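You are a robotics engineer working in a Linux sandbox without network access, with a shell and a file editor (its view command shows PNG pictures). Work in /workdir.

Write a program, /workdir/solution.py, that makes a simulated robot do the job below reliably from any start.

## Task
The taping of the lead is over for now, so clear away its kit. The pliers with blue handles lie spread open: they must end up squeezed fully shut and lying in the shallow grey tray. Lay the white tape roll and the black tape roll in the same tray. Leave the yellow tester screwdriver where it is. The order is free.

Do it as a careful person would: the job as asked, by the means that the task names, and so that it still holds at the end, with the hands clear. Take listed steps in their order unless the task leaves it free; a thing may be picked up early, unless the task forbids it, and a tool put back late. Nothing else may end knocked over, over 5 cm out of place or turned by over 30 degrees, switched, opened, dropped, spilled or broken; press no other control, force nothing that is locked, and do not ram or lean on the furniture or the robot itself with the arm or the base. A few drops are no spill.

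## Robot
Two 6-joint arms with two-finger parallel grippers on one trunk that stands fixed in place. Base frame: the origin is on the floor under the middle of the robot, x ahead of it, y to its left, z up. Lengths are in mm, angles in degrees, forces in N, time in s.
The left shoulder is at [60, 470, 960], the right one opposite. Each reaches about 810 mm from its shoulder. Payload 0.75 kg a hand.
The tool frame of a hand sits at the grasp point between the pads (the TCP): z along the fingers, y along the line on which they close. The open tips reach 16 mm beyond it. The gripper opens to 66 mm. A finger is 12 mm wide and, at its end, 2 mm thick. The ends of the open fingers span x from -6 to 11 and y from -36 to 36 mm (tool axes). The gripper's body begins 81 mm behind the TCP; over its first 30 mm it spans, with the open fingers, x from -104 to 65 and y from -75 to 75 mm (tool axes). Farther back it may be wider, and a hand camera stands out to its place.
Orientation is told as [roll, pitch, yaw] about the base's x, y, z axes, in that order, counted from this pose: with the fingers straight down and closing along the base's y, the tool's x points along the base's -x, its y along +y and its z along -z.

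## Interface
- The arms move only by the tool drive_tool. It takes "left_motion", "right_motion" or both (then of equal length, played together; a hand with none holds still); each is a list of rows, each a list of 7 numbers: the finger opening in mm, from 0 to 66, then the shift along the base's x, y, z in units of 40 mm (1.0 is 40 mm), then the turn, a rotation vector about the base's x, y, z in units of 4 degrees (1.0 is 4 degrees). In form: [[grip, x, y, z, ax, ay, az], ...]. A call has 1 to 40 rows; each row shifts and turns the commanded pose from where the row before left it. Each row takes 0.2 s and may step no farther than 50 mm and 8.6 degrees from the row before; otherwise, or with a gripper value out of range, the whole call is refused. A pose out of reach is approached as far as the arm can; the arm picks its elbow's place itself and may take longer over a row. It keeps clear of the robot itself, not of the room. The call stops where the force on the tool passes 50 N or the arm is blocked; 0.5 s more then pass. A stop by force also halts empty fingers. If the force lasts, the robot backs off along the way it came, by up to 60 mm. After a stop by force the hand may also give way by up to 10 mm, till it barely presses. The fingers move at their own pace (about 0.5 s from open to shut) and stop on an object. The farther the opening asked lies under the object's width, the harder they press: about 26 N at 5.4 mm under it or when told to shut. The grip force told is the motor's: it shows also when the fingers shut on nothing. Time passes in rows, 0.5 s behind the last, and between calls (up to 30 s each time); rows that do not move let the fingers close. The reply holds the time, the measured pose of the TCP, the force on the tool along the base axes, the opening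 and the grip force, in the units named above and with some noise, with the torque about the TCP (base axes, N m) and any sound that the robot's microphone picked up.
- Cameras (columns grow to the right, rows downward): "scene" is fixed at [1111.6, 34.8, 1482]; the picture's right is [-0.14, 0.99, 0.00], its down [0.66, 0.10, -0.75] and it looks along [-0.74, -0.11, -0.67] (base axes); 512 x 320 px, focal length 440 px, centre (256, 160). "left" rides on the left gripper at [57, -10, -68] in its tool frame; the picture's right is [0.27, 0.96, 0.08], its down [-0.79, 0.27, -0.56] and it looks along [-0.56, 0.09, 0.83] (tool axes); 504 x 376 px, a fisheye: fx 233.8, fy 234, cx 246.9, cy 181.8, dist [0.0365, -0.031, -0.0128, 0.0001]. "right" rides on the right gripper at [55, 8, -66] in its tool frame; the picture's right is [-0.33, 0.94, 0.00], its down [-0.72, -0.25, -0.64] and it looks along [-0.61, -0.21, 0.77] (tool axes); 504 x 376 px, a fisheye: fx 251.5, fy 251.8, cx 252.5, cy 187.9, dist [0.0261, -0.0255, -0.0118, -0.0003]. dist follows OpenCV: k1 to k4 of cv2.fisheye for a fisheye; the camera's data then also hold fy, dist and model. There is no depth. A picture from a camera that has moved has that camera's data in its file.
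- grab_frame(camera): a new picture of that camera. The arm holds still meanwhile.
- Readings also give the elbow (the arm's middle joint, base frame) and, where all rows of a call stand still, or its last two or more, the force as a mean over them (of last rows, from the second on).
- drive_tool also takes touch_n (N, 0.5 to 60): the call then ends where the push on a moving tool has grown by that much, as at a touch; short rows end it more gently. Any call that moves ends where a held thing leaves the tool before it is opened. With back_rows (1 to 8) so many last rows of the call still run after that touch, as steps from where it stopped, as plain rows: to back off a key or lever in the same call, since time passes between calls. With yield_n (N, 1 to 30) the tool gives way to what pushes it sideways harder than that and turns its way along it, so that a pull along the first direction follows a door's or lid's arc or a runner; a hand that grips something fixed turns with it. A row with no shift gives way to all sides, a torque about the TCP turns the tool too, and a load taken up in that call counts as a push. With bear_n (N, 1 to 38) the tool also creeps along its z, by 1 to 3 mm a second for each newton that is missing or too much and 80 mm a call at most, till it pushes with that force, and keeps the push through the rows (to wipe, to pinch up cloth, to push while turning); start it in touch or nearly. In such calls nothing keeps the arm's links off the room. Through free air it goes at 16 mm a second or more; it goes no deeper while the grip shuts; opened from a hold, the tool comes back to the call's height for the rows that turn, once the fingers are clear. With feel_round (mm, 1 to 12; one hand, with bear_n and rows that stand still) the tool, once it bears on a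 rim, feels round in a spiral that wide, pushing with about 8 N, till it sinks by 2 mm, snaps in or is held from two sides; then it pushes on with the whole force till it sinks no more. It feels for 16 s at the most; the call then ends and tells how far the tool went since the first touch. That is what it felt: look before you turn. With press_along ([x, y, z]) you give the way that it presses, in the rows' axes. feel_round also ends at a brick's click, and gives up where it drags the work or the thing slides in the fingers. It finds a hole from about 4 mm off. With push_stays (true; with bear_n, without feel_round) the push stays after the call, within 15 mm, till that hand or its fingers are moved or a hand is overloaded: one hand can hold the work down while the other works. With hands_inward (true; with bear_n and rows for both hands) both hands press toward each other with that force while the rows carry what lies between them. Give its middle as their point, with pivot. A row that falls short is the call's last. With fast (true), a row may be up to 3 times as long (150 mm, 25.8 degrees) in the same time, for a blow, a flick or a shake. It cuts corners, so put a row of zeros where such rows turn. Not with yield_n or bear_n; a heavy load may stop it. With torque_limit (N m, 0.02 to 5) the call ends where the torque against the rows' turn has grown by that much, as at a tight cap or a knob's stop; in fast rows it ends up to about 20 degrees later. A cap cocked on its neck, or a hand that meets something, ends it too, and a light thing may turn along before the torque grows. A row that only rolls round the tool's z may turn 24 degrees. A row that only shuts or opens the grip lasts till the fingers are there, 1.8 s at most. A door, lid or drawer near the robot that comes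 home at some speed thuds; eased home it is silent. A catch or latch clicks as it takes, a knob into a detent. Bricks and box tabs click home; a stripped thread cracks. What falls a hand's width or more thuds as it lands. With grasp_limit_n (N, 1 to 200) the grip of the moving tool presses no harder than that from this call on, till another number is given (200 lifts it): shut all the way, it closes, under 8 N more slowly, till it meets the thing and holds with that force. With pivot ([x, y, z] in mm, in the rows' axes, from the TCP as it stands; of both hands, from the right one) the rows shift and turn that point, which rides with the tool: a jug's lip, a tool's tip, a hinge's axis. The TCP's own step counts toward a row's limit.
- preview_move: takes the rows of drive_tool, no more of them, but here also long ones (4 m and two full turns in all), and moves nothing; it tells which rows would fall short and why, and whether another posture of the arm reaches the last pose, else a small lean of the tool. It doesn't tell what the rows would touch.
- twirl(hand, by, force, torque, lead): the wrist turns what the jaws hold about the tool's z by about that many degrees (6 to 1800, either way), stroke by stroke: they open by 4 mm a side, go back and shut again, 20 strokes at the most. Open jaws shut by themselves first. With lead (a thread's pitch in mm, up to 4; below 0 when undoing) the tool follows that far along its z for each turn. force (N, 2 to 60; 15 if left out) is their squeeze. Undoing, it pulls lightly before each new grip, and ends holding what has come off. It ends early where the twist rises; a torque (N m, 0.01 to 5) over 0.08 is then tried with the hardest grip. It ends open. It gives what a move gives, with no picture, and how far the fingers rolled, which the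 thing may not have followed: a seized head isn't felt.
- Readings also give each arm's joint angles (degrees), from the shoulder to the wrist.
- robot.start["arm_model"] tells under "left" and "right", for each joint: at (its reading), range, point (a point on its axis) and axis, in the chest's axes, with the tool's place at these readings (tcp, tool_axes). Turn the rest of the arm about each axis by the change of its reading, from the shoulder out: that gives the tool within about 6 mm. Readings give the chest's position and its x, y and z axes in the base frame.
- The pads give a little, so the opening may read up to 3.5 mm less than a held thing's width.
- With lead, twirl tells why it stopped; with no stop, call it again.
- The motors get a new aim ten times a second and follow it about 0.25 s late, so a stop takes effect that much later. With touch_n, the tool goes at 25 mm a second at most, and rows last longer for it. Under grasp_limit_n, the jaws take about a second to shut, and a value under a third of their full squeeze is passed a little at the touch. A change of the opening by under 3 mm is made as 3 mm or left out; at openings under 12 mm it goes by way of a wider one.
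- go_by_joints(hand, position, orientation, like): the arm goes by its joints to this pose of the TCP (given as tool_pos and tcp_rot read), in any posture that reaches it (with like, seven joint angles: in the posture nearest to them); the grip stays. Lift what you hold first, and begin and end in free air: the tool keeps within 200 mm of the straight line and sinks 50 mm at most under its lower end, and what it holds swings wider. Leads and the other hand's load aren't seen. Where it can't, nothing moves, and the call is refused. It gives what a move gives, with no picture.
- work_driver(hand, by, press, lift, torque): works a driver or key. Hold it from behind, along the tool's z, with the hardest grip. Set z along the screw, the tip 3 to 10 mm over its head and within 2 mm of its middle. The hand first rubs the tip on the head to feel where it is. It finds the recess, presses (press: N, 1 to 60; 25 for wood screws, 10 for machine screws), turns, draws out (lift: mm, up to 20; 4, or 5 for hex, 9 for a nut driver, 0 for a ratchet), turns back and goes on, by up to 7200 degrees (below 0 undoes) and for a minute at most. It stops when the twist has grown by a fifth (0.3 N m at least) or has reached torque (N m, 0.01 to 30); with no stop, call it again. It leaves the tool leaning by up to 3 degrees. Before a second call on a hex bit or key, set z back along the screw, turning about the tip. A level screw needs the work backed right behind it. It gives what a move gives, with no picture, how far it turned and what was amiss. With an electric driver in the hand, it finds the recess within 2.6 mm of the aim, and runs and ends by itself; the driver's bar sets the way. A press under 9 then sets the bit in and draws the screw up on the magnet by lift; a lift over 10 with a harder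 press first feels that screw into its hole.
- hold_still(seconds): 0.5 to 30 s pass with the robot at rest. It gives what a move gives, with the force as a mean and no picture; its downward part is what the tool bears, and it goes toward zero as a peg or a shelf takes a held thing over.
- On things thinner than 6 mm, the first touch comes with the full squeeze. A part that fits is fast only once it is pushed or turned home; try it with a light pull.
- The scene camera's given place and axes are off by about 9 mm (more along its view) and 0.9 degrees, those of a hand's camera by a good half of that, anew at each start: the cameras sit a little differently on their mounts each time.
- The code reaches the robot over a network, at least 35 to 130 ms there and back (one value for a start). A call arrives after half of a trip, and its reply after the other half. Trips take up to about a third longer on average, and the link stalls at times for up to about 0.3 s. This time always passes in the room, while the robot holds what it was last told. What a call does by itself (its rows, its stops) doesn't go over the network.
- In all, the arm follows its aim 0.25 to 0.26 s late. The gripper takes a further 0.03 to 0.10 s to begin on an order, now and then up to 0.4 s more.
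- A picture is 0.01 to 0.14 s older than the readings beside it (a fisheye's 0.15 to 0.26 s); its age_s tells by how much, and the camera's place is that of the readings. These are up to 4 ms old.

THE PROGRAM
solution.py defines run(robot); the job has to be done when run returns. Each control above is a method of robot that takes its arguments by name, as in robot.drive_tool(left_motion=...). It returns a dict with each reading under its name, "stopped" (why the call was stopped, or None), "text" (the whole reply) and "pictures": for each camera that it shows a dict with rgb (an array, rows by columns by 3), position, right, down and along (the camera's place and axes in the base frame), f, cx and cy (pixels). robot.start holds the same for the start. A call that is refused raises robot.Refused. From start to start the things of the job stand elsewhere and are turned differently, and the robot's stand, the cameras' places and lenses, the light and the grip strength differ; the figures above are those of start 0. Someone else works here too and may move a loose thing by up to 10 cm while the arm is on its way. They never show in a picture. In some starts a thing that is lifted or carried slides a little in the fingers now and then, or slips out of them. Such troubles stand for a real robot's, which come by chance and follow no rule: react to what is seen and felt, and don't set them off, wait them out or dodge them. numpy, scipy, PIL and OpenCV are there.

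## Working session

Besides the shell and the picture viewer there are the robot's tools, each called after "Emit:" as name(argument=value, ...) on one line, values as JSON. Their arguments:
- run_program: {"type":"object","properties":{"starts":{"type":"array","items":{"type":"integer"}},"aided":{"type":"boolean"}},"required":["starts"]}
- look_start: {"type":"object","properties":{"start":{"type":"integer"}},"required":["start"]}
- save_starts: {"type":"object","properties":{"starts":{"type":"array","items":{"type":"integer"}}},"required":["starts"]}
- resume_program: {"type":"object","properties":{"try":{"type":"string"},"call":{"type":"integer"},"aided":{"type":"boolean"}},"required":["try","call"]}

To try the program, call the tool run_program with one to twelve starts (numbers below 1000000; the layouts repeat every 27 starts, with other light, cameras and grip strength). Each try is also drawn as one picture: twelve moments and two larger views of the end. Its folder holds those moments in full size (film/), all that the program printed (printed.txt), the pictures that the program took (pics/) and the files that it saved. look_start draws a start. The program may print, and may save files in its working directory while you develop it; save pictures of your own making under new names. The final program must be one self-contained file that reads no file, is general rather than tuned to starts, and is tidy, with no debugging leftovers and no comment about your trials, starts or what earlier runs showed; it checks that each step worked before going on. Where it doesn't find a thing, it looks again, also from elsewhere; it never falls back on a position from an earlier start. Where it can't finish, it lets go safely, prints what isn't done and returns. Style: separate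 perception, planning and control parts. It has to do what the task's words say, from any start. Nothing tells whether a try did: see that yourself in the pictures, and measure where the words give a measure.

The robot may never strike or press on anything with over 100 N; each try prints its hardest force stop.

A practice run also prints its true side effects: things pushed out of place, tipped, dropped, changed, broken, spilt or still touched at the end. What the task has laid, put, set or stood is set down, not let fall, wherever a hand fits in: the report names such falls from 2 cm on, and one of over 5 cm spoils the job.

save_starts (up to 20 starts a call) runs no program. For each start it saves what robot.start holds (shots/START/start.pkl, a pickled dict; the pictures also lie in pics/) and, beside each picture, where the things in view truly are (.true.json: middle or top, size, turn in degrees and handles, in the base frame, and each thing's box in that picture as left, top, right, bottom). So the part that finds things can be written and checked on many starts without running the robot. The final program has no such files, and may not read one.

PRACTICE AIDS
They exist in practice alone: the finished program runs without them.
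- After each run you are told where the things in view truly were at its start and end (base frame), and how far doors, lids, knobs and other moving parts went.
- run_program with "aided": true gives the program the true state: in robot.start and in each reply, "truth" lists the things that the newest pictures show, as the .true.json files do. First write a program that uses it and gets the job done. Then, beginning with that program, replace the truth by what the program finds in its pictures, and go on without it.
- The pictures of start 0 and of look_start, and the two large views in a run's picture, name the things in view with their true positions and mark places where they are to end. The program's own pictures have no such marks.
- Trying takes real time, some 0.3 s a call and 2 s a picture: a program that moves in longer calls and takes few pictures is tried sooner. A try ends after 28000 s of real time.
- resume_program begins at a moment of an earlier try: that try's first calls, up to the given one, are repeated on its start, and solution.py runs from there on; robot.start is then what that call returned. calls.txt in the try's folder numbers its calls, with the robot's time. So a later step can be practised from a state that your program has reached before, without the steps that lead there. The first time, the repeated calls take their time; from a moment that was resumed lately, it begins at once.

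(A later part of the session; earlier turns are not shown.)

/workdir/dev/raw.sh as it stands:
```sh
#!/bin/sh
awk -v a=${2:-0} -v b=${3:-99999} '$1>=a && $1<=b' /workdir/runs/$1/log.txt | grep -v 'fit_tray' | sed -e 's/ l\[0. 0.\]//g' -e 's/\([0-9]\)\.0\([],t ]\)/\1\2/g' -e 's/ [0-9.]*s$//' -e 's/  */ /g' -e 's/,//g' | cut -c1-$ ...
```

Emit:
run_program(starts=[42,69,96,47,74,50,35], aided=true)

```text
start 42: the program ran to its end; ended at 103 s after 65 calls; force stops 0; side effects: pliers is still touched; pliers grip is still touched; picture: runs/017_start42/film.png
truly, at the start (base frame, mm): pliers handle middle [651.0, 379.0, 767.0], turned to 25.0 degrees (shut 0.0, open 32.0); combination pliers middle [696.0, 361.0, 768.0], turned 63.0 degrees; bench tray top [551.0, 563.0, 763.0], turned -57.0 degrees; insulating tape roll middle [399.0, 647.0, 769.0], turned 137.0 degrees; insulating tape roll middle [491.0, 815.0, 769.0], turned 152.0 degrees; bench tray middle [551.0, 563.0, 771.0], turned -57.0 degrees
truly, at the end (base frame, mm): pliers handle middle [614.0, 409.0, 767.0], turned to -0.0 degrees (shut 0.0, open 32.0); combination pliers middle [635.0, 399.0, 768.0], turned 84.0 degrees; bench tray top [535.0, 589.0, 763.0], turned -57.0 degrees; insulating tape roll middle [396.0, 652.0, 769.0], turned 137.0 degrees; insulating tape roll middle [491.0, 815.0, 769.0], turned 152.0 degrees; bench tray middle [535.0, 589.0, 771.0], turned -57.0 degrees; top parts chest drawer middle [682.0, 606.0, 581.0], slid to 0.0 (shut 0.0, open 474.0); second parts chest drawer middle [682.0, 606.0, 465.0], slid to 0.0 (shut 0.0, open 474.0)
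truly, parts that move: pliers handle turns from 0 (shut) to 32 (open) degrees: 25 at the start, -0 to 25 on the way, -0 at the end; top parts chest drawer slides from 0 (shut) to 474 (open) mm: 0 at the start, 0 to 0 on the way, 0 at the end; second parts chest drawer slides from 0 (shut) to 474 (open) mm: 0 at the start, 0 to 0 on the way, 0 at the end
Traceback (most recent call last):
  File "solution.py", line 1904, in run
    try: _run(Proxy())
         ~~~~^^^^^^^^^
  File "solution.py", line 1847, in run
    stage()
    ~~~~~^^
  File "solution.py", line 1826, in work
    self.stow(names[0])
    ~~~~~~~~~^^^^^^^^^^
  File "solution.py", line 1882, in w
    try: r=g(*a,**k)
           ~^^^^^^^^
  File "solution.py", line 1814, in stow
    self.deliver(plan, self.grip(plan, name))
    ~~~~~~~~~~~~^^^^^^^^^^^^^^^^^^^^^^^^^^^^^
  File "solution.py", line 1782, in deliver
    plan = self.carry(replace(plan, hold=Hold.of(load, arm.position, arm.rotation)), load)
  File "solution.py", line 1882, in w
    try: r=g(*a,**k)
           ~^^^^^^^^
  File "solution.py", line 1747, in carry
    pose = hold.pose(at_height(load.middle, arm.eye.bench + plan.height), load.yaw)
                                                            ^^^^^^^^^^^
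AttributeError: 'Transfer' object has no attribute 'height'
t 102.5 looks 11

start 69: the program ran to its end; ended at 133 s after 83 calls; force stops 0; side effects: pliers is still touched; pliers grip is still touched; picture: runs/017_start69/film.png
truly, at the start (base frame, mm): pliers handle middle [651.0, 379.0, 767.0], turned to 25.0 degrees (shut 0.0, open 32.0); combination pliers middle [696.0, 361.0, 768.0], turned 63.0 degrees; bench tray top [551.0, 563.0, 763.0], turned -57.0 degrees; insulating tape roll middle [399.0, 647.0, 769.0], turned 137.0 degrees; insulating tape roll middle [491.0, 815.0, 769.0], turned 152.0 degrees; bench tray middle [551.0, 563.0, 771.0], turned -57.0 degrees
truly, at the end (base frame, mm): pliers handle middle [605.0, 370.0, 767.0], turned to -0.0 degrees (shut 0.0, open 32.0); combination pliers middle [629.0, 366.0, 768.0], turned 101.0 degrees; bench tray top [546.0, 572.0, 763.0], turned -58.0 degrees; insulating tape roll middle [399.0, 647.0, 769.0], turned 137.0 degrees; insulating tape roll middle [491.0, 815.0, 769.0], turned 152.0 degrees; bench tray middle [546.0, 572.0, 771.0], turned -58.0 degrees; top parts chest drawer middle [682.0, 606.0, 581.0], slid to 0.0 (shut 0.0, open 474.0); second parts chest drawer middle [682.0, 606.0, 465.0], slid to 0.0 (shut 0.0, open 474.0)
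truly, parts that move: pliers handle turns from 0 (shut) to 32 (open) degrees: 25 at the start, -0 to 25 on the way, -0 at the end; top parts chest drawer slides from 0 (shut) to 474 (open) mm: 0 at the start, 0 to 0 on the way, 0 at the end; socket one switch turns from -22 (shut) to 22 (open) degrees: -22 at the start, -22 to -22 on the way, -22 at the end; second parts chest drawer slides from 0 (shut) to 474 (open) mm: 0 at the start, 0 to 0 on the way, 0 at the end
pliers: the fingers didn't come to rest beside it
Traceback (most recent call last):
  File "solution.py", line 1904, in run
    try: _run(Proxy())
         ~~~~^^^^^^^^^
  File "solution.py", line 1847, in run
    stage()
    ~~~~~^^
  File "solution.py", line 1826, in work
    self.stow(names[0])
    ~~~~~~~~~^^^^^^^^^^
  File "solution.py", line 1882, in w
    try: r=g(*a,**k)
           ~^^^^^^^^
  File "solution.py", line 1814, in stow
    self.deliver(plan, self.grip(plan, name))
    ~~~~~~~~~~~~^^^^^^^^^^^^^^^^^^^^^^^^^^^^^
  File "solution.py", line 1782, in deliver
    plan = self.carry(replace(plan, hold=Hold.of(load, arm.position, arm.rotation)), load)
  File "solution.py", line 1882, in w
    try: r=g(*a,**k)
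           ~^^^^^^^^
  File "solution.py", line 1747, in carry
    pose = hold.pose(at_height(load.middle, arm.eye.bench + plan.height), load.yaw)
                                                            ^^^^^^^^^^^
AttributeError: 'Transfer' object has no attribute 'height'
t 132.4 looks 15

start 96: the program ran to its end; ended at 103 s after 64 calls; force stops 0; side effects: pliers is still touched; pliers grip is still touched; picture: runs/017_start96/film.png
truly, at the start (base frame, mm): pliers handle middle [651.0, 379.0, 767.0], turned to 25.0 degrees (shut 0.0, open 32.0); combination pliers middle [696.0, 361.0, 768.0], turned 63.0 degrees; bench tray top [551.0, 563.0, 763.0], turned -57.0 degrees; insulating tape roll middle [399.0, 647.0, 769.0], turned 137.0 degrees; insulating tape roll middle [491.0, 815.0, 769.0], turned 152.0 degrees; bench tray middle [551.0, 563.0, 771.0], turned -57.0 degrees
truly, at the end (base frame, mm): pliers handle middle [617.0, 401.0, 767.0], turned to -0.0 degrees (shut 0.0, open 32.0); combination pliers middle [639.0, 391.0, 768.0], turned 86.0 degrees; bench tray top [541.0, 582.0, 763.0], turned -57.0 degrees; insulating tape roll middle [399.0, 647.0, 769.0], turned 137.0 degrees; insulating tape roll middle [491.0, 815.0, 769.0], turned 152.0 degrees; bench tray middle [541.0, 582.0, 771.0], turned -57.0 degrees; top parts chest drawer middle [682.0, 606.0, 581.0], slid to 0.0 (shut 0.0, open 474.0); second parts chest drawer middle [682.0, 606.0, 465.0], slid to 0.0 (shut 0.0, open 474.0)
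truly, parts that move: pliers handle turns from 0 (shut) to 32 (open) degrees: 25 at the start, -0 to 25 on the way, -0 at the end; top parts chest drawer slides from 0 (shut) to 474 (open) mm: 0 at the start, 0 to 0 on the way, 0 at the end; socket one switch turns from -22 (shut) to 22 (open) degrees: -22 at the start, -22 to -22 on the way, -22 at the end; second parts chest drawer slides from 0 (shut) to 474 (open) mm: 0 at the start, 0 to 0 on the way, 0 at the end
Traceback (most recent call last):
  File "solution.py", line 1904, in run
    try: _run(Proxy())
         ~~~~^^^^^^^^^
  File "solution.py", line 1847, in run
    stage()
    ~~~~~^^
  File "solution.py", line 1826, in work
    self.stow(names[0])
    ~~~~~~~~~^^^^^^^^^^
  File "solution.py", line 1882, in w
    try: r=g(*a,**k)
           ~^^^^^^^^
  File "solution.py", line 1814, in stow
    self.deliver(plan, self.grip(plan, name))
    ~~~~~~~~~~~~^^^^^^^^^^^^^^^^^^^^^^^^^^^^^
  File "solution.py", line 1782, in deliver
    plan = self.carry(replace(plan, hold=Hold.of(load, arm.position, arm.rotation)), load)
  File "solution.py", line 1882, in w
    try: r=g(*a,**k)
           ~^^^^^^^^
  File "solution.py", line 1747, in carry
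    pose = hold.pose(at_height(load.middle, arm.eye.bench + plan.height), load.yaw)
                                                            ^^^^^^^^^^^
AttributeError: 'Transfer' object has no attribute 'height'
t 102.9 looks 12

start 47: the program ran to its end; ended at 85 s after 64 calls; force stops 0; side effects: pliers is still touched; pliers grip is still touched; picture: runs/017_start47/film.png
truly, at the start (base frame, mm): pliers handle middle [509.0, -286.0, 721.0], turned to 25.0 degrees (shut 0.0, open 32.0); combination pliers middle [510.0, -331.0, 721.0], turned -2.0 degrees; bench tray top [413.0, -157.0, 717.0], turned -100.0 degrees; insulating tape roll middle [276.0, 8.0, 722.0], turned 61.0 degrees; insulating tape roll middle [450.0, 166.0, 722.0], turned -4.0 degrees; bench tray middle [413.0, -157.0, 725.0], turned -100.0 degrees; light bulb middle [591.0, 56.0, 740.0], turned -126.0 degrees; hand lamp holder middle [634.0, 18.0, 733.0], turned -126.0 degrees; socket two switch middle [540.0, 322.0, 777.0], turned to -22.0 degrees (shut -22.0, open 22.0)
truly, at the end (base frame, mm): pliers handle middle [515.0, -323.0, 721.0], turned to -0.0 degrees (shut 0.0, open 32.0); combination pliers middle [511.0, -344.0, 722.0], turned 9.0 degrees; bench tray top [413.0, -157.0, 717.0], turned -100.0 degrees; insulating tape roll middle [276.0, 8.0, 722.0], turned 61.0 degrees; insulating tape roll middle [450.0, 166.0, 722.0], turned -4.0 degrees; bench tray middle [413.0, -157.0, 725.0], turned -100.0 degrees; battery tester slider middle [350.0, 496.0, 739.0], slid to 0.0 (shut 0.0, open 12.0); hand lamp lead middle [757.0, -136.0, 718.0]; battery tester middle [375.0, 527.0, 726.0], turned -93.0 degrees; hand lamp holder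 middle [634.0, 18.0, 733.0], turned -126.0 degrees; open wire joint middle [866.0, -457.0, 717.0], turned -75.0 degrees; blackened bulb middle [615.0, 410.0, 835.0], turned -93.0 degrees; neon tester screwdriver middle [900.0, -221.0, 721.0], turned -170.0 degrees; old taped splice middle [905.0, -307.0, 717.0], turned -70.0 degrees; socket two switch middle [540.0, 322.0, 777.0], turned to -22.0 degrees (shut -22.0, open 22.0); light bulb middle [591.0, 56.0, 740.0], turned -126.0 degrees
truly, parts that move: pliers handle turns from 0 (shut) to 32 (open) degrees: 25 at the start, -0 to 25 on the way, -0 at the end; socket two switch turns from -22 (shut) to 22 (open) degrees: -22 at the start, -22 to -22 on the way, -22 at the end; battery tester slider slides from 0 (shut) to 12 (open) mm: 0 at the start, 0 to 0 on the way, 0 at the end
Traceback (most recent call last):
  File "solution.py", line 1904, in run
    try: _run(Proxy())
         ~~~~^^^^^^^^^
  File "solution.py", line 1847, in run
    stage()
    ~~~~~^^
  File "solution.py", line 1826, in work
    self.stow(names[0])
    ~~~~~~~~~^^^^^^^^^^
  File "solution.py", line 1882, in w
    try: r=g(*a,**k)
           ~^^^^^^^^
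  File "solution.py", line 1814, in stow
    self.deliver(plan, self.grip(plan, name))
    ~~~~~~~~~~~~^^^^^^^^^^^^^^^^^^^^^^^^^^^^^
  File "solution.py", line 1782, in deliver
    plan = self.carry(replace(plan, hold=Hold.of(load, arm.position, arm.rotation)), load)
  File "solution.py", line 1882, in w
    try: r=g(*a,**k)
           ~^^^^^^^^
  File "solution.py", line 1747, in carry
    pose = hold.pose(at_height(load.middle, arm.eye.bench + plan.height), load.yaw)
                                                            ^^^^^^^^^^^
AttributeError: 'Transfer' object has no attribute 'height'
t 85.3 looks 11

start 74: the program ran to its end; ended at 79 s after 61 calls; force stops 0; side effects: pliers is still touched; pliers grip is still touched; picture: runs/017_start74/film.png
truly, at the start (base frame, mm): pliers handle middle [509.0, -286.0, 721.0], turned to 25.0 degrees (shut 0.0, open 32.0); combination pliers middle [510.0, -331.0, 721.0], turned -2.0 degrees; bench tray top [413.0, -157.0, 717.0], turned -100.0 degrees; insulating tape roll middle [276.0, 8.0, 722.0], turned 61.0 degrees; insulating tape roll middle [450.0, 166.0, 722.0], turned -4.0 degrees; bench tray middle [413.0, -157.0, 725.0], turned -100.0 degrees; light bulb middle [591.0, 56.0, 740.0], turned -126.0 degrees; socket one switch middle [537.0, 241.0, 777.0], turned to -22.0 degrees (shut -22.0, open 22.0); hand lamp holder middle [634.0, 18.0, 733.0], turned -126.0 degrees
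truly, at the end (base frame, mm): pliers handle middle [516.0, -330.0, 721.0], turned to -0.0 degrees (shut 0.0, open 32.0); combination pliers middle [512.0, -351.0, 721.0], turned 7.0 degrees; bench tray top [413.0, -157.0, 717.0], turned -100.0 degrees; insulating tape roll middle [276.0, 8.0, 722.0], turned 61.0 degrees; insulating tape roll middle [450.0, 166.0, 722.0], turned -4.0 degrees; bench tray middle [413.0, -157.0, 725.0], turned -100.0 degrees; battery tester slider middle [350.0, 496.0, 739.0], slid to -0.0 (shut 0.0, open 12.0); battery tester middle [375.0, 527.0, 726.0], turned -93.0 degrees; hand lamp lead middle [757.0, -136.0, 718.0]; open wire joint middle [866.0, -457.0, 717.0], turned -75.0 degrees; hand lamp holder middle [634.0, 18.0, 733.0], turned -126.0 degrees; blackened bulb middle [615.0, 410.0, 835.0], turned -93.0 degrees; neon tester screwdriver middle [900.0, -221.0, 721.0], turned -170.0 degrees; old taped splice middle [905.0, -307.0, 717.0], turned -70.0 degrees; light bulb middle [591.0, 56.0, 740.0], turned -126.0 degrees; socket one switch middle [537.0, 241.0, 777.0], turned to -22.0 degrees (shut -22.0, open 22.0)
truly, parts that move: pliers handle turns from 0 (shut) to 32 (open) degrees: 25 at the start, -0 to 25 on the way, -0 at the end; socket one switch turns from -22 (shut) to 22 (open) degrees: -22 at the start, -22 to -22 on the way, -22 at the end; battery tester slider slides from 0 (shut) to 12 (open) mm: -0 at the start, -0 to -0 on the way, -0 at the end; bulb holder switch turns from -22 (shut) to 22 (open) degrees: -22 at the start, -22 to -22 on the way, -22 at the end; main breaker turns from -32 (shut) to 32 (open) degrees: 32 at the start, 32 to 32 on the way, 32 at the end; socket two switch turns from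 -22 (shut) to 22 (open) degrees: -22 at the start, -22 to -22 on the way, -22 at the end
Traceback (most recent call last):
  File "solution.py", line 1904, in run
    try: _run(Proxy())
         ~~~~^^^^^^^^^
  File "solution.py", line 1847, in run
    stage()
    ~~~~~^^
  File "solution.py", line 1826, in work
    self.stow(names[0])
    ~~~~~~~~~^^^^^^^^^^
  File "solution.py", line 1882, in w
    try: r=g(*a,**k)
           ~^^^^^^^^
  File "solution.py", line 1814, in stow
    self.deliver(plan, self.grip(plan, name))
    ~~~~~~~~~~~~^^^^^^^^^^^^^^^^^^^^^^^^^^^^^
  File "solution.py", line 1782, in deliver
    plan = self.carry(replace(plan, hold=Hold.of(load, arm.position, arm.rotation)), load)
  File "solution.py", line 1882, in w
    try: r=g(*a,**k)
           ~^^^^^^^^
  File "solution.py", line 1747, in carry
    pose = hold.pose(at_height(load.middle, arm.eye.bench + plan.height), load.yaw)
                                                            ^^^^^^^^^^^
AttributeError: 'Transfer' object has no attribute 'height'
t 79.2 looks 11

start 50: the program ran to its end; ended at 82 s after 51 calls; force stops 0; side effects: pliers is still touched; pliers grip is still touched; picture: runs/017_start50/film.png
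truly, at the start (base frame, mm): pliers handle middle [355.0, -293.0, 774.0], turned to 25.0 degrees (shut 0.0, open 32.0); combination pliers middle [310.0, -314.0, 774.0], turned -70.0 degrees; bench tray top [536.0, -34.0, 769.0], turned 82.0 degrees; insulating tape roll middle [325.0, 106.0, 775.0], turned -66.0 degrees; insulating tape roll middle [408.0, 268.0, 775.0], turned -135.0 degrees; bench tray middle [536.0, -34.0, 778.0], turned 82.0 degrees; light bulb middle [702.0, 162.0, 795.0], turned -129.0 degrees; hand lamp holder middle [748.0, 118.0, 787.0], turned -129.0 degrees
truly, at the end (base frame, mm): pliers handle middle [339.0, -297.0, 774.0], turned to -0.0 degrees (shut 0.0, open 32.0); combination pliers middle [315.0, -301.0, 774.0], turned -60.0 degrees; bench tray top [536.0, -34.0, 769.0], turned 82.0 degrees; insulating tape roll middle [325.0, 106.0, 775.0], turned -66.0 degrees; insulating tape roll middle [408.0, 268.0, 775.0], turned -135.0 degrees; battery tester slider middle [459.0, 662.0, 793.0], slid to -0.0 (shut 0.0, open 13.0); bench tray middle [536.0, -34.0, 778.0], turned 82.0 degrees; battery tester middle [488.0, 695.0, 779.0], turned -95.0 degrees; socket one switch middle [652.0, 369.0, 835.0], turned to -22.0 degrees (shut -22.0, open 22.0)
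truly, parts that move: pliers handle turns from 0 (shut) to 32 (open) degrees: 25 at the start, -0 to 25.4 on the way, -0 at the end; battery tester slider slides from 0 (shut) to 13 (open) mm: -0 at the start, -0 to -0 on the way, -0 at the end; socket one switch turns from -22 (shut) to 22 (open) degrees: -22 at the start, -22 to -22 on the way, -22 at the end; socket two switch turns from -22 (shut) to 22 (open) degrees: -22 at the start, -22 to -22 on the way, -22 at the end; bulb holder switch turns from -22 (shut) to 22 (open) degrees: -22 at the start, -22 to -22 on the way, -22 at the end
pliers: the fingers didn't come to rest beside it
Traceback (most recent call last):
  File "solution.py", line 1904, in run
    try: _run(Proxy())
         ~~~~^^^^^^^^^
  File "solution.py", line 1847, in run
    stage()
    ~~~~~^^
  File "solution.py", line 1826, in work
    self.stow(names[0])
    ~~~~~~~~~^^^^^^^^^^
  File "solution.py", line 1882, in w
    try: r=g(*a,**k)
           ~^^^^^^^^
  File "solution.py", line 1814, in stow
    self.deliver(plan, self.grip(plan, name))
    ~~~~~~~~~~~~^^^^^^^^^^^^^^^^^^^^^^^^^^^^^
  File "solution.py", line 1782, in deliver
    plan = self.carry(replace(plan, hold=Hold.of(load, arm.position, arm.rotation)), load)
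  File "solution.py", line 1882, in w
    try: r=g(*a,**k)
           ~^^^^^^^^
  File "solution.py", line 1747, in carry
    pose = hold.pose(at_height(load.middle, arm.eye.bench + plan.height), load.yaw)
                                                            ^^^^^^^^^^^
AttributeError: 'Transfer' object has no attribute 'height'
t 82.0 looks 11

start 35: the program ran to its end; ended at 50 s after 29 calls; force stops 0; side effects: pliers is still touched; pliers grip is still touched; picture: runs/017_start35/film.png
truly, at the start (base frame, mm): pliers handle middle [680.0, 465.0, 770.0], turned to 25.0 degrees (shut 0.0, open 32.0); combination pliers middle [719.0, 434.0, 770.0], turned 47.0 degrees; bench tray top [528.0, 637.0, 765.0], turned -52.0 degrees; insulating tape roll middle [411.0, 755.0, 771.0], turned -29.0 degrees; insulating tape roll middle [400.0, 844.0, 771.0], turned -15.0 degrees; bench tray middle [528.0, 637.0, 774.0], turned -52.0 degrees
truly, at the end (base frame, mm): pliers handle middle [696.0, 457.0, 770.0], turned to -0.0 degrees (shut 0.0, open 32.0); combination pliers middle [710.0, 437.0, 771.0], turned 53.0 degrees; bench tray top [528.0, 637.0, 765.0], turned -52.0 degrees; insulating tape roll middle [411.0, 755.0, 771.0], turned -29.0 degrees; insulating tape roll middle [400.0, 844.0, 771.0], turned -15.0 degrees; bench tray middle [528.0, 637.0, 774.0], turned -52.0 degrees; top parts chest drawer middle [641.0, 665.0, 586.0], slid to 0.0 (shut 0.0, open 485.0); second parts chest drawer middle [641.0, 665.0, 472.0], slid to 0.0 (shut 0.0, open 485.0)
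truly, parts that move: pliers handle turns from 0 (shut) to 32 (open) degrees: 25 at the start, -0 to 25.3 on the way, -0 at the end; top parts chest drawer slides from 0 (shut) to 485 (open) mm: 0 at the start, 0 to 0 on the way, 0 at the end; socket one switch turns from -22 (shut) to 22 (open) degrees: -22 at the start, -22 to -22 on the way, -22 at the end; second parts chest drawer slides from 0 (shut) to 485 (open) mm: 0 at the start, 0 to 0 on the way, 0 at the end
Traceback (most recent call last):
  File "solution.py", line 1904, in run
    try: _run(Proxy())
         ~~~~^^^^^^^^^
  File "solution.py", line 1847, in run
    stage()
    ~~~~~^^
  File "solution.py", line 1826, in work
    self.stow(names[0])
    ~~~~~~~~~^^^^^^^^^^
  File "solution.py", line 1882, in w
    try: r=g(*a,**k)
           ~^^^^^^^^
  File "solution.py", line 1814, in stow
    self.deliver(plan, self.grip(plan, name))
    ~~~~~~~~~~~~^^^^^^^^^^^^^^^^^^^^^^^^^^^^^
  File "solution.py", line 1782, in deliver
    plan = self.carry(replace(plan, hold=Hold.of(load, arm.position, arm.rotation)), load)
  File "solution.py", line 1882, in w
    try: r=g(*a,**k)
           ~^^^^^^^^
  File "solution.py", line 1747, in carry
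    pose = hold.pose(at_height(load.middle, arm.eye.bench + plan.height), load.yaw)
                                                            ^^^^^^^^^^^
AttributeError: 'Transfer' object has no attribute 'height'
t 49.8 looks 7
```

```bash
cd /workdir/dev && export OMP_NUM_THREADS=1 OPENBLAS_NUM_THREADS=1; sed -i 's/plan\.height/CARRY_HEIGHT/' ../src/g_job.py; python sm.py '017_*' | cut -c1-300; grep -h 'plan_slide\|grip_cost' ../runs/017_start{42,47,35}/log.txt | cut -c1-190;  W=150 ./raw.sh 017_start42 48 72 | grep -v 'follow\|find_thing\|plan_tr' | sed 's/W\[39.*tray/tray/'; W=150 ./raw.sh 017_start69 70 100 | grep -A6 ' lower' | sed 's/W\[39.*tray/tray/'
```

```text
017_start35 [25s Pl c11.0 p-35] L1.2 CRASH
017_start42 [23s Pl c11.0 p25 slide t40] L2.4 L8.7 TRAY+31#6 [72s Pl c1.1 p0] L0.8 CRASH
017_start47 [24s Pr c0.9 p0 slide t-0] L0.5 L7.8 [63s Pr c1.0 p0] L1.2 CRASH
017_start50 [23s Pr c4.7 p-10] L9.5 **46s#5 the fingers didn't come to r** [56s Pr c8.4 p25] L-0.8 CRASH
017_start69 [24s Pl c11.1 p25 slide t40] L13.1 **44s#5 the fingers didn't come to r** [56s Pl c14.7 p25 slide t40] L3.1 L6.7 TRAY+10#10 [102s Pl c0.8 p5] L-0.4 CRASH
017_start74 [23s Pr c0.9 p0 slide t-0] L0.6 L7.7 [59s Pr c1.4 p0] L0.5 CRASH
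017_start96 [23s Pl c11.5 p25 slide t40] L1.5 L7.9 TRAY+21#7 [75s Pl c1.5 p5] L0.4 CRASH
  23.4 grip_cost left  -> inf 0.0s
  23.4 grip_cost right  -> inf 0.0s
  23.4 plan_slide left  -> <plan 11.0 left <hold [-46.8   3.8  14.7] [40.  0. 25.]> py75 <pliers [655.2 370.1 757. ] y405.5 l[0. 0.] s1.069 24.5 sc1.10> slide> 0.1s
  71.6 grip_cost left  -> 0.9 0.0s
  71.6 grip_cost right  -> inf 0.0s
  71.6 plan_slide left  -> <plan 18.1 left <hold [-48.6   1.6  15.7] [30.  0.  5.]> py87 <pliers [646.3 401.  758.3] y387.0 l[0. 0.] s1.070 -0.4 sc1.10> slide> 0.1s
  23.8 grip_cost left  -> inf 0.0s
  23.8 grip_cost right  -> 26.5 0.0s
  23.8 plan_slide right  -> <plan 0.9 right <hold [-43.7   0.   16. ] [-0.  0.  0.]> py10 <pliers [ 494.2 -341.   714.2] y10.2 l[0. 0.] s0.962 25.4 sc1.10> slide> 0.2s
  63.4 grip_cost left  -> inf 0.0s
  63.4 grip_cost right  -> 0.0 0.0s
  63.4 plan_slide right  -> <plan 1.0 right <hold [-43.6   0.   16. ] [-0.  0.  0.]> py10 <pliers [ 510.8 -338.5  713.9] y354.7 l[0. 0.] s0.960 0.2 sc1.10> slide> 0.1s
  25.2 grip_cost left  -> 9.9 0.0s
  25.2 grip_cost right  -> inf 0.0s
  25.2 plan_slide left  -> <plan 7.9 left <hold [-52.4   0.1  17.7] [-10.  -0. -20.]> py59 <pliers [667.4 448.4 761.5] y374.3 l[0. 0.] s1.074 25.1 sc1.10> slide> 0.1s
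 51.9 . l 19 [619.1 331.4 776.1] [-2.6 25.8 81.8] [28.5 -5 -7.4] 29.1 
 52.6 . l 1 [619.3 331.6 776.1] [-2.6 25.8 81.9] [12.6 -3.4 1.6] 29.1 
 53.4 . l 1 [619.1 333.3 776.2] [-2.3 25.5 82.1] [-24.6 -0.1 3.6] 29.1 
 54.2 . l 1 [619.6 333.7 776.1] [-2.2 25.4 82.3] [-27.9 0.2 4.2] 29.1 
 55 . l 1 [620.8 334.1 775.7] [-2.2 25.5 82.6] [-28.7 0.3 7.4] 29.1 
 55.8 . l 1 [621.5 334.5 775.9] [-2.3 25.6 82.6] [-28.1 0.7 7.9] 29.1 
 56.6 . l 1 [622.2 334.7 776.6] [-2.1 25.6 83] [-21.8 1.4 2.2] 29.1 
 56.6 lower left [621. 335. 767.9] -> 8.7
 58 . l 3 [623.4 336.2 776.6] [-2.5 25.5 82.9] [-3.5 -0.5 2.1] 39.1 
 60.2 . l 8 [621.1 337.6 812.1] [-1.2 25.4 83.7] [-1.6 -0.3 -8.3] 39.1 
 60.2 stow pliers -> None
 62.2 . l 7 [621 337.6 878.9] [-1.3 25.3 83.7] [-1.3 -0.1 -8.6] 39.1 
 67.5 . l 24 [588.7 350.3 992.7] [-0.4 -7.7 -15.3] [26.5 -5.7 3.6] 65.9 
 67.5 LOOK#6 left [588.7 350.3 992.7] bench 757.7~5.3 [-0. 0.3 2.9] 0.4s now0 pliers[634 399 768]y87t0 tray[
 67.5 fit_thing -> <pliers [658.6 373.5 757.7] y410.7 s0.849 40.4 sc0.38>
 67.5 fit_thing -> <pliers [624.9 385.4 757.7] y86.8 s1.074 -0.4 sc0.98>
 67.5 fit_propped 33 -> <pliers [622.5 384.5 763.7] y86.1 l[-1.6 2.8] s1.069 -0.2 sc0.98>
 71.6 . l 7 [595.8 425.1 930.2] [0 -0.4 -8.2] [-25.3 1.3 -4.5] 65.9 
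 71.6 LOOK#7 left [595.8 425.1 930.2] bench 758.3~4.3 [ 0.3 -0.1 3. ] 0.4s now0 pliers[634 399 768]y87t0 W[396 652 769]y137t0 B[491 815 769]y152t0 tra
 71.6 fit_thing -> <pliers [624.8 383.6 758.3] y87 s1.070 -0.4 sc0.98>
 71.6 fit_propped 33 -> <pliers [623.6 383.8 760.6] y86.6 l[-0.8 3. ] s1.069 0 sc0.98>
 71.6 locate pliers -> left
 71.6 grip_cost left -> 0.9
 71.6 grip_cost right -> inf
 71.6 plan_slide left -> <plan 18.1 left <hold [-48.6 1.6 15.7] [30. 0. 5.]> py87 <pliers [646.3 401. 758.3] y387 s1.070 -0.4 sc1.10> slide>
 71.6 choose_transfer left pliers -> <plan 1.1 left <hold [11.1 0. 16. ] [-0. 0. 0.]> py87 <pliers [525.9 564.5 761.3] y-7 s1.070 0 sc1.10> to tray>
 78.1 lower left [662.4 309. 777.3] -> 3.1
 79.5 . l 3 [666 310.8 780.9] [-2.6 25.5 109.8] [6.7 -0.8 4] 29.5 
 81.8 . l 9 [634.2 314.9 780.9] [-2.3 25.1 99.3] [25 -5.2 -6.4] 29.5 
 82.6 . l 1 [633.6 314.9 780.5] [-2.5 25.2 99.1] [9.6 -1.6 5.4] 29.5 
 83.4 . l 1 [633.7 314.9 780.5] [-2.5 25.2 99.1] [-4.4 1.1 5.6] 29.5 
 84.1 . l 1 [633.7 314.9 780.5] [-2.5 25.2 99.1] [-5.1 0.3 6.8] 29.5 
 84.9 . l 1 [633.7 314.9 780.5] [-2.5 25.2 99.1] [-6.3 1.3 8.4] 29.5 
--
 86.4 lower left [634.2 315.1 772.9] -> 6.7
 87.8 . l 3 [634.7 315.5 777.6] [-3.1 25.1 99.1] [11.6 -1.2 1.6] 39.6 
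 90.1 . l 9 [634.3 315.5 818.3] [-2.9 24.8 99.1] [-3 0.7 -8.3] 39.6 
 90.1 stow pliers -> None
 92.1 . l 7 [632.3 315.5 881.8] [-2.9 24.8 99.1] [-1.8 0.4 -8.2] 39.6 
 98.3 . l 28 [583.9 334.9 997.4] [0.1 -7.8 -17.9] [12.1 -2.7 -1.8] 65.5 
 98.3 LOOK#10 left [583.9 334.9 997.4] bench 767.6~5.2 [0.4 0.4 3.1] 0.4s now0 pliers[632 366 768]y103t0 W[399 647 769]y137t0 B[491 815 769]y152t0 tra
```

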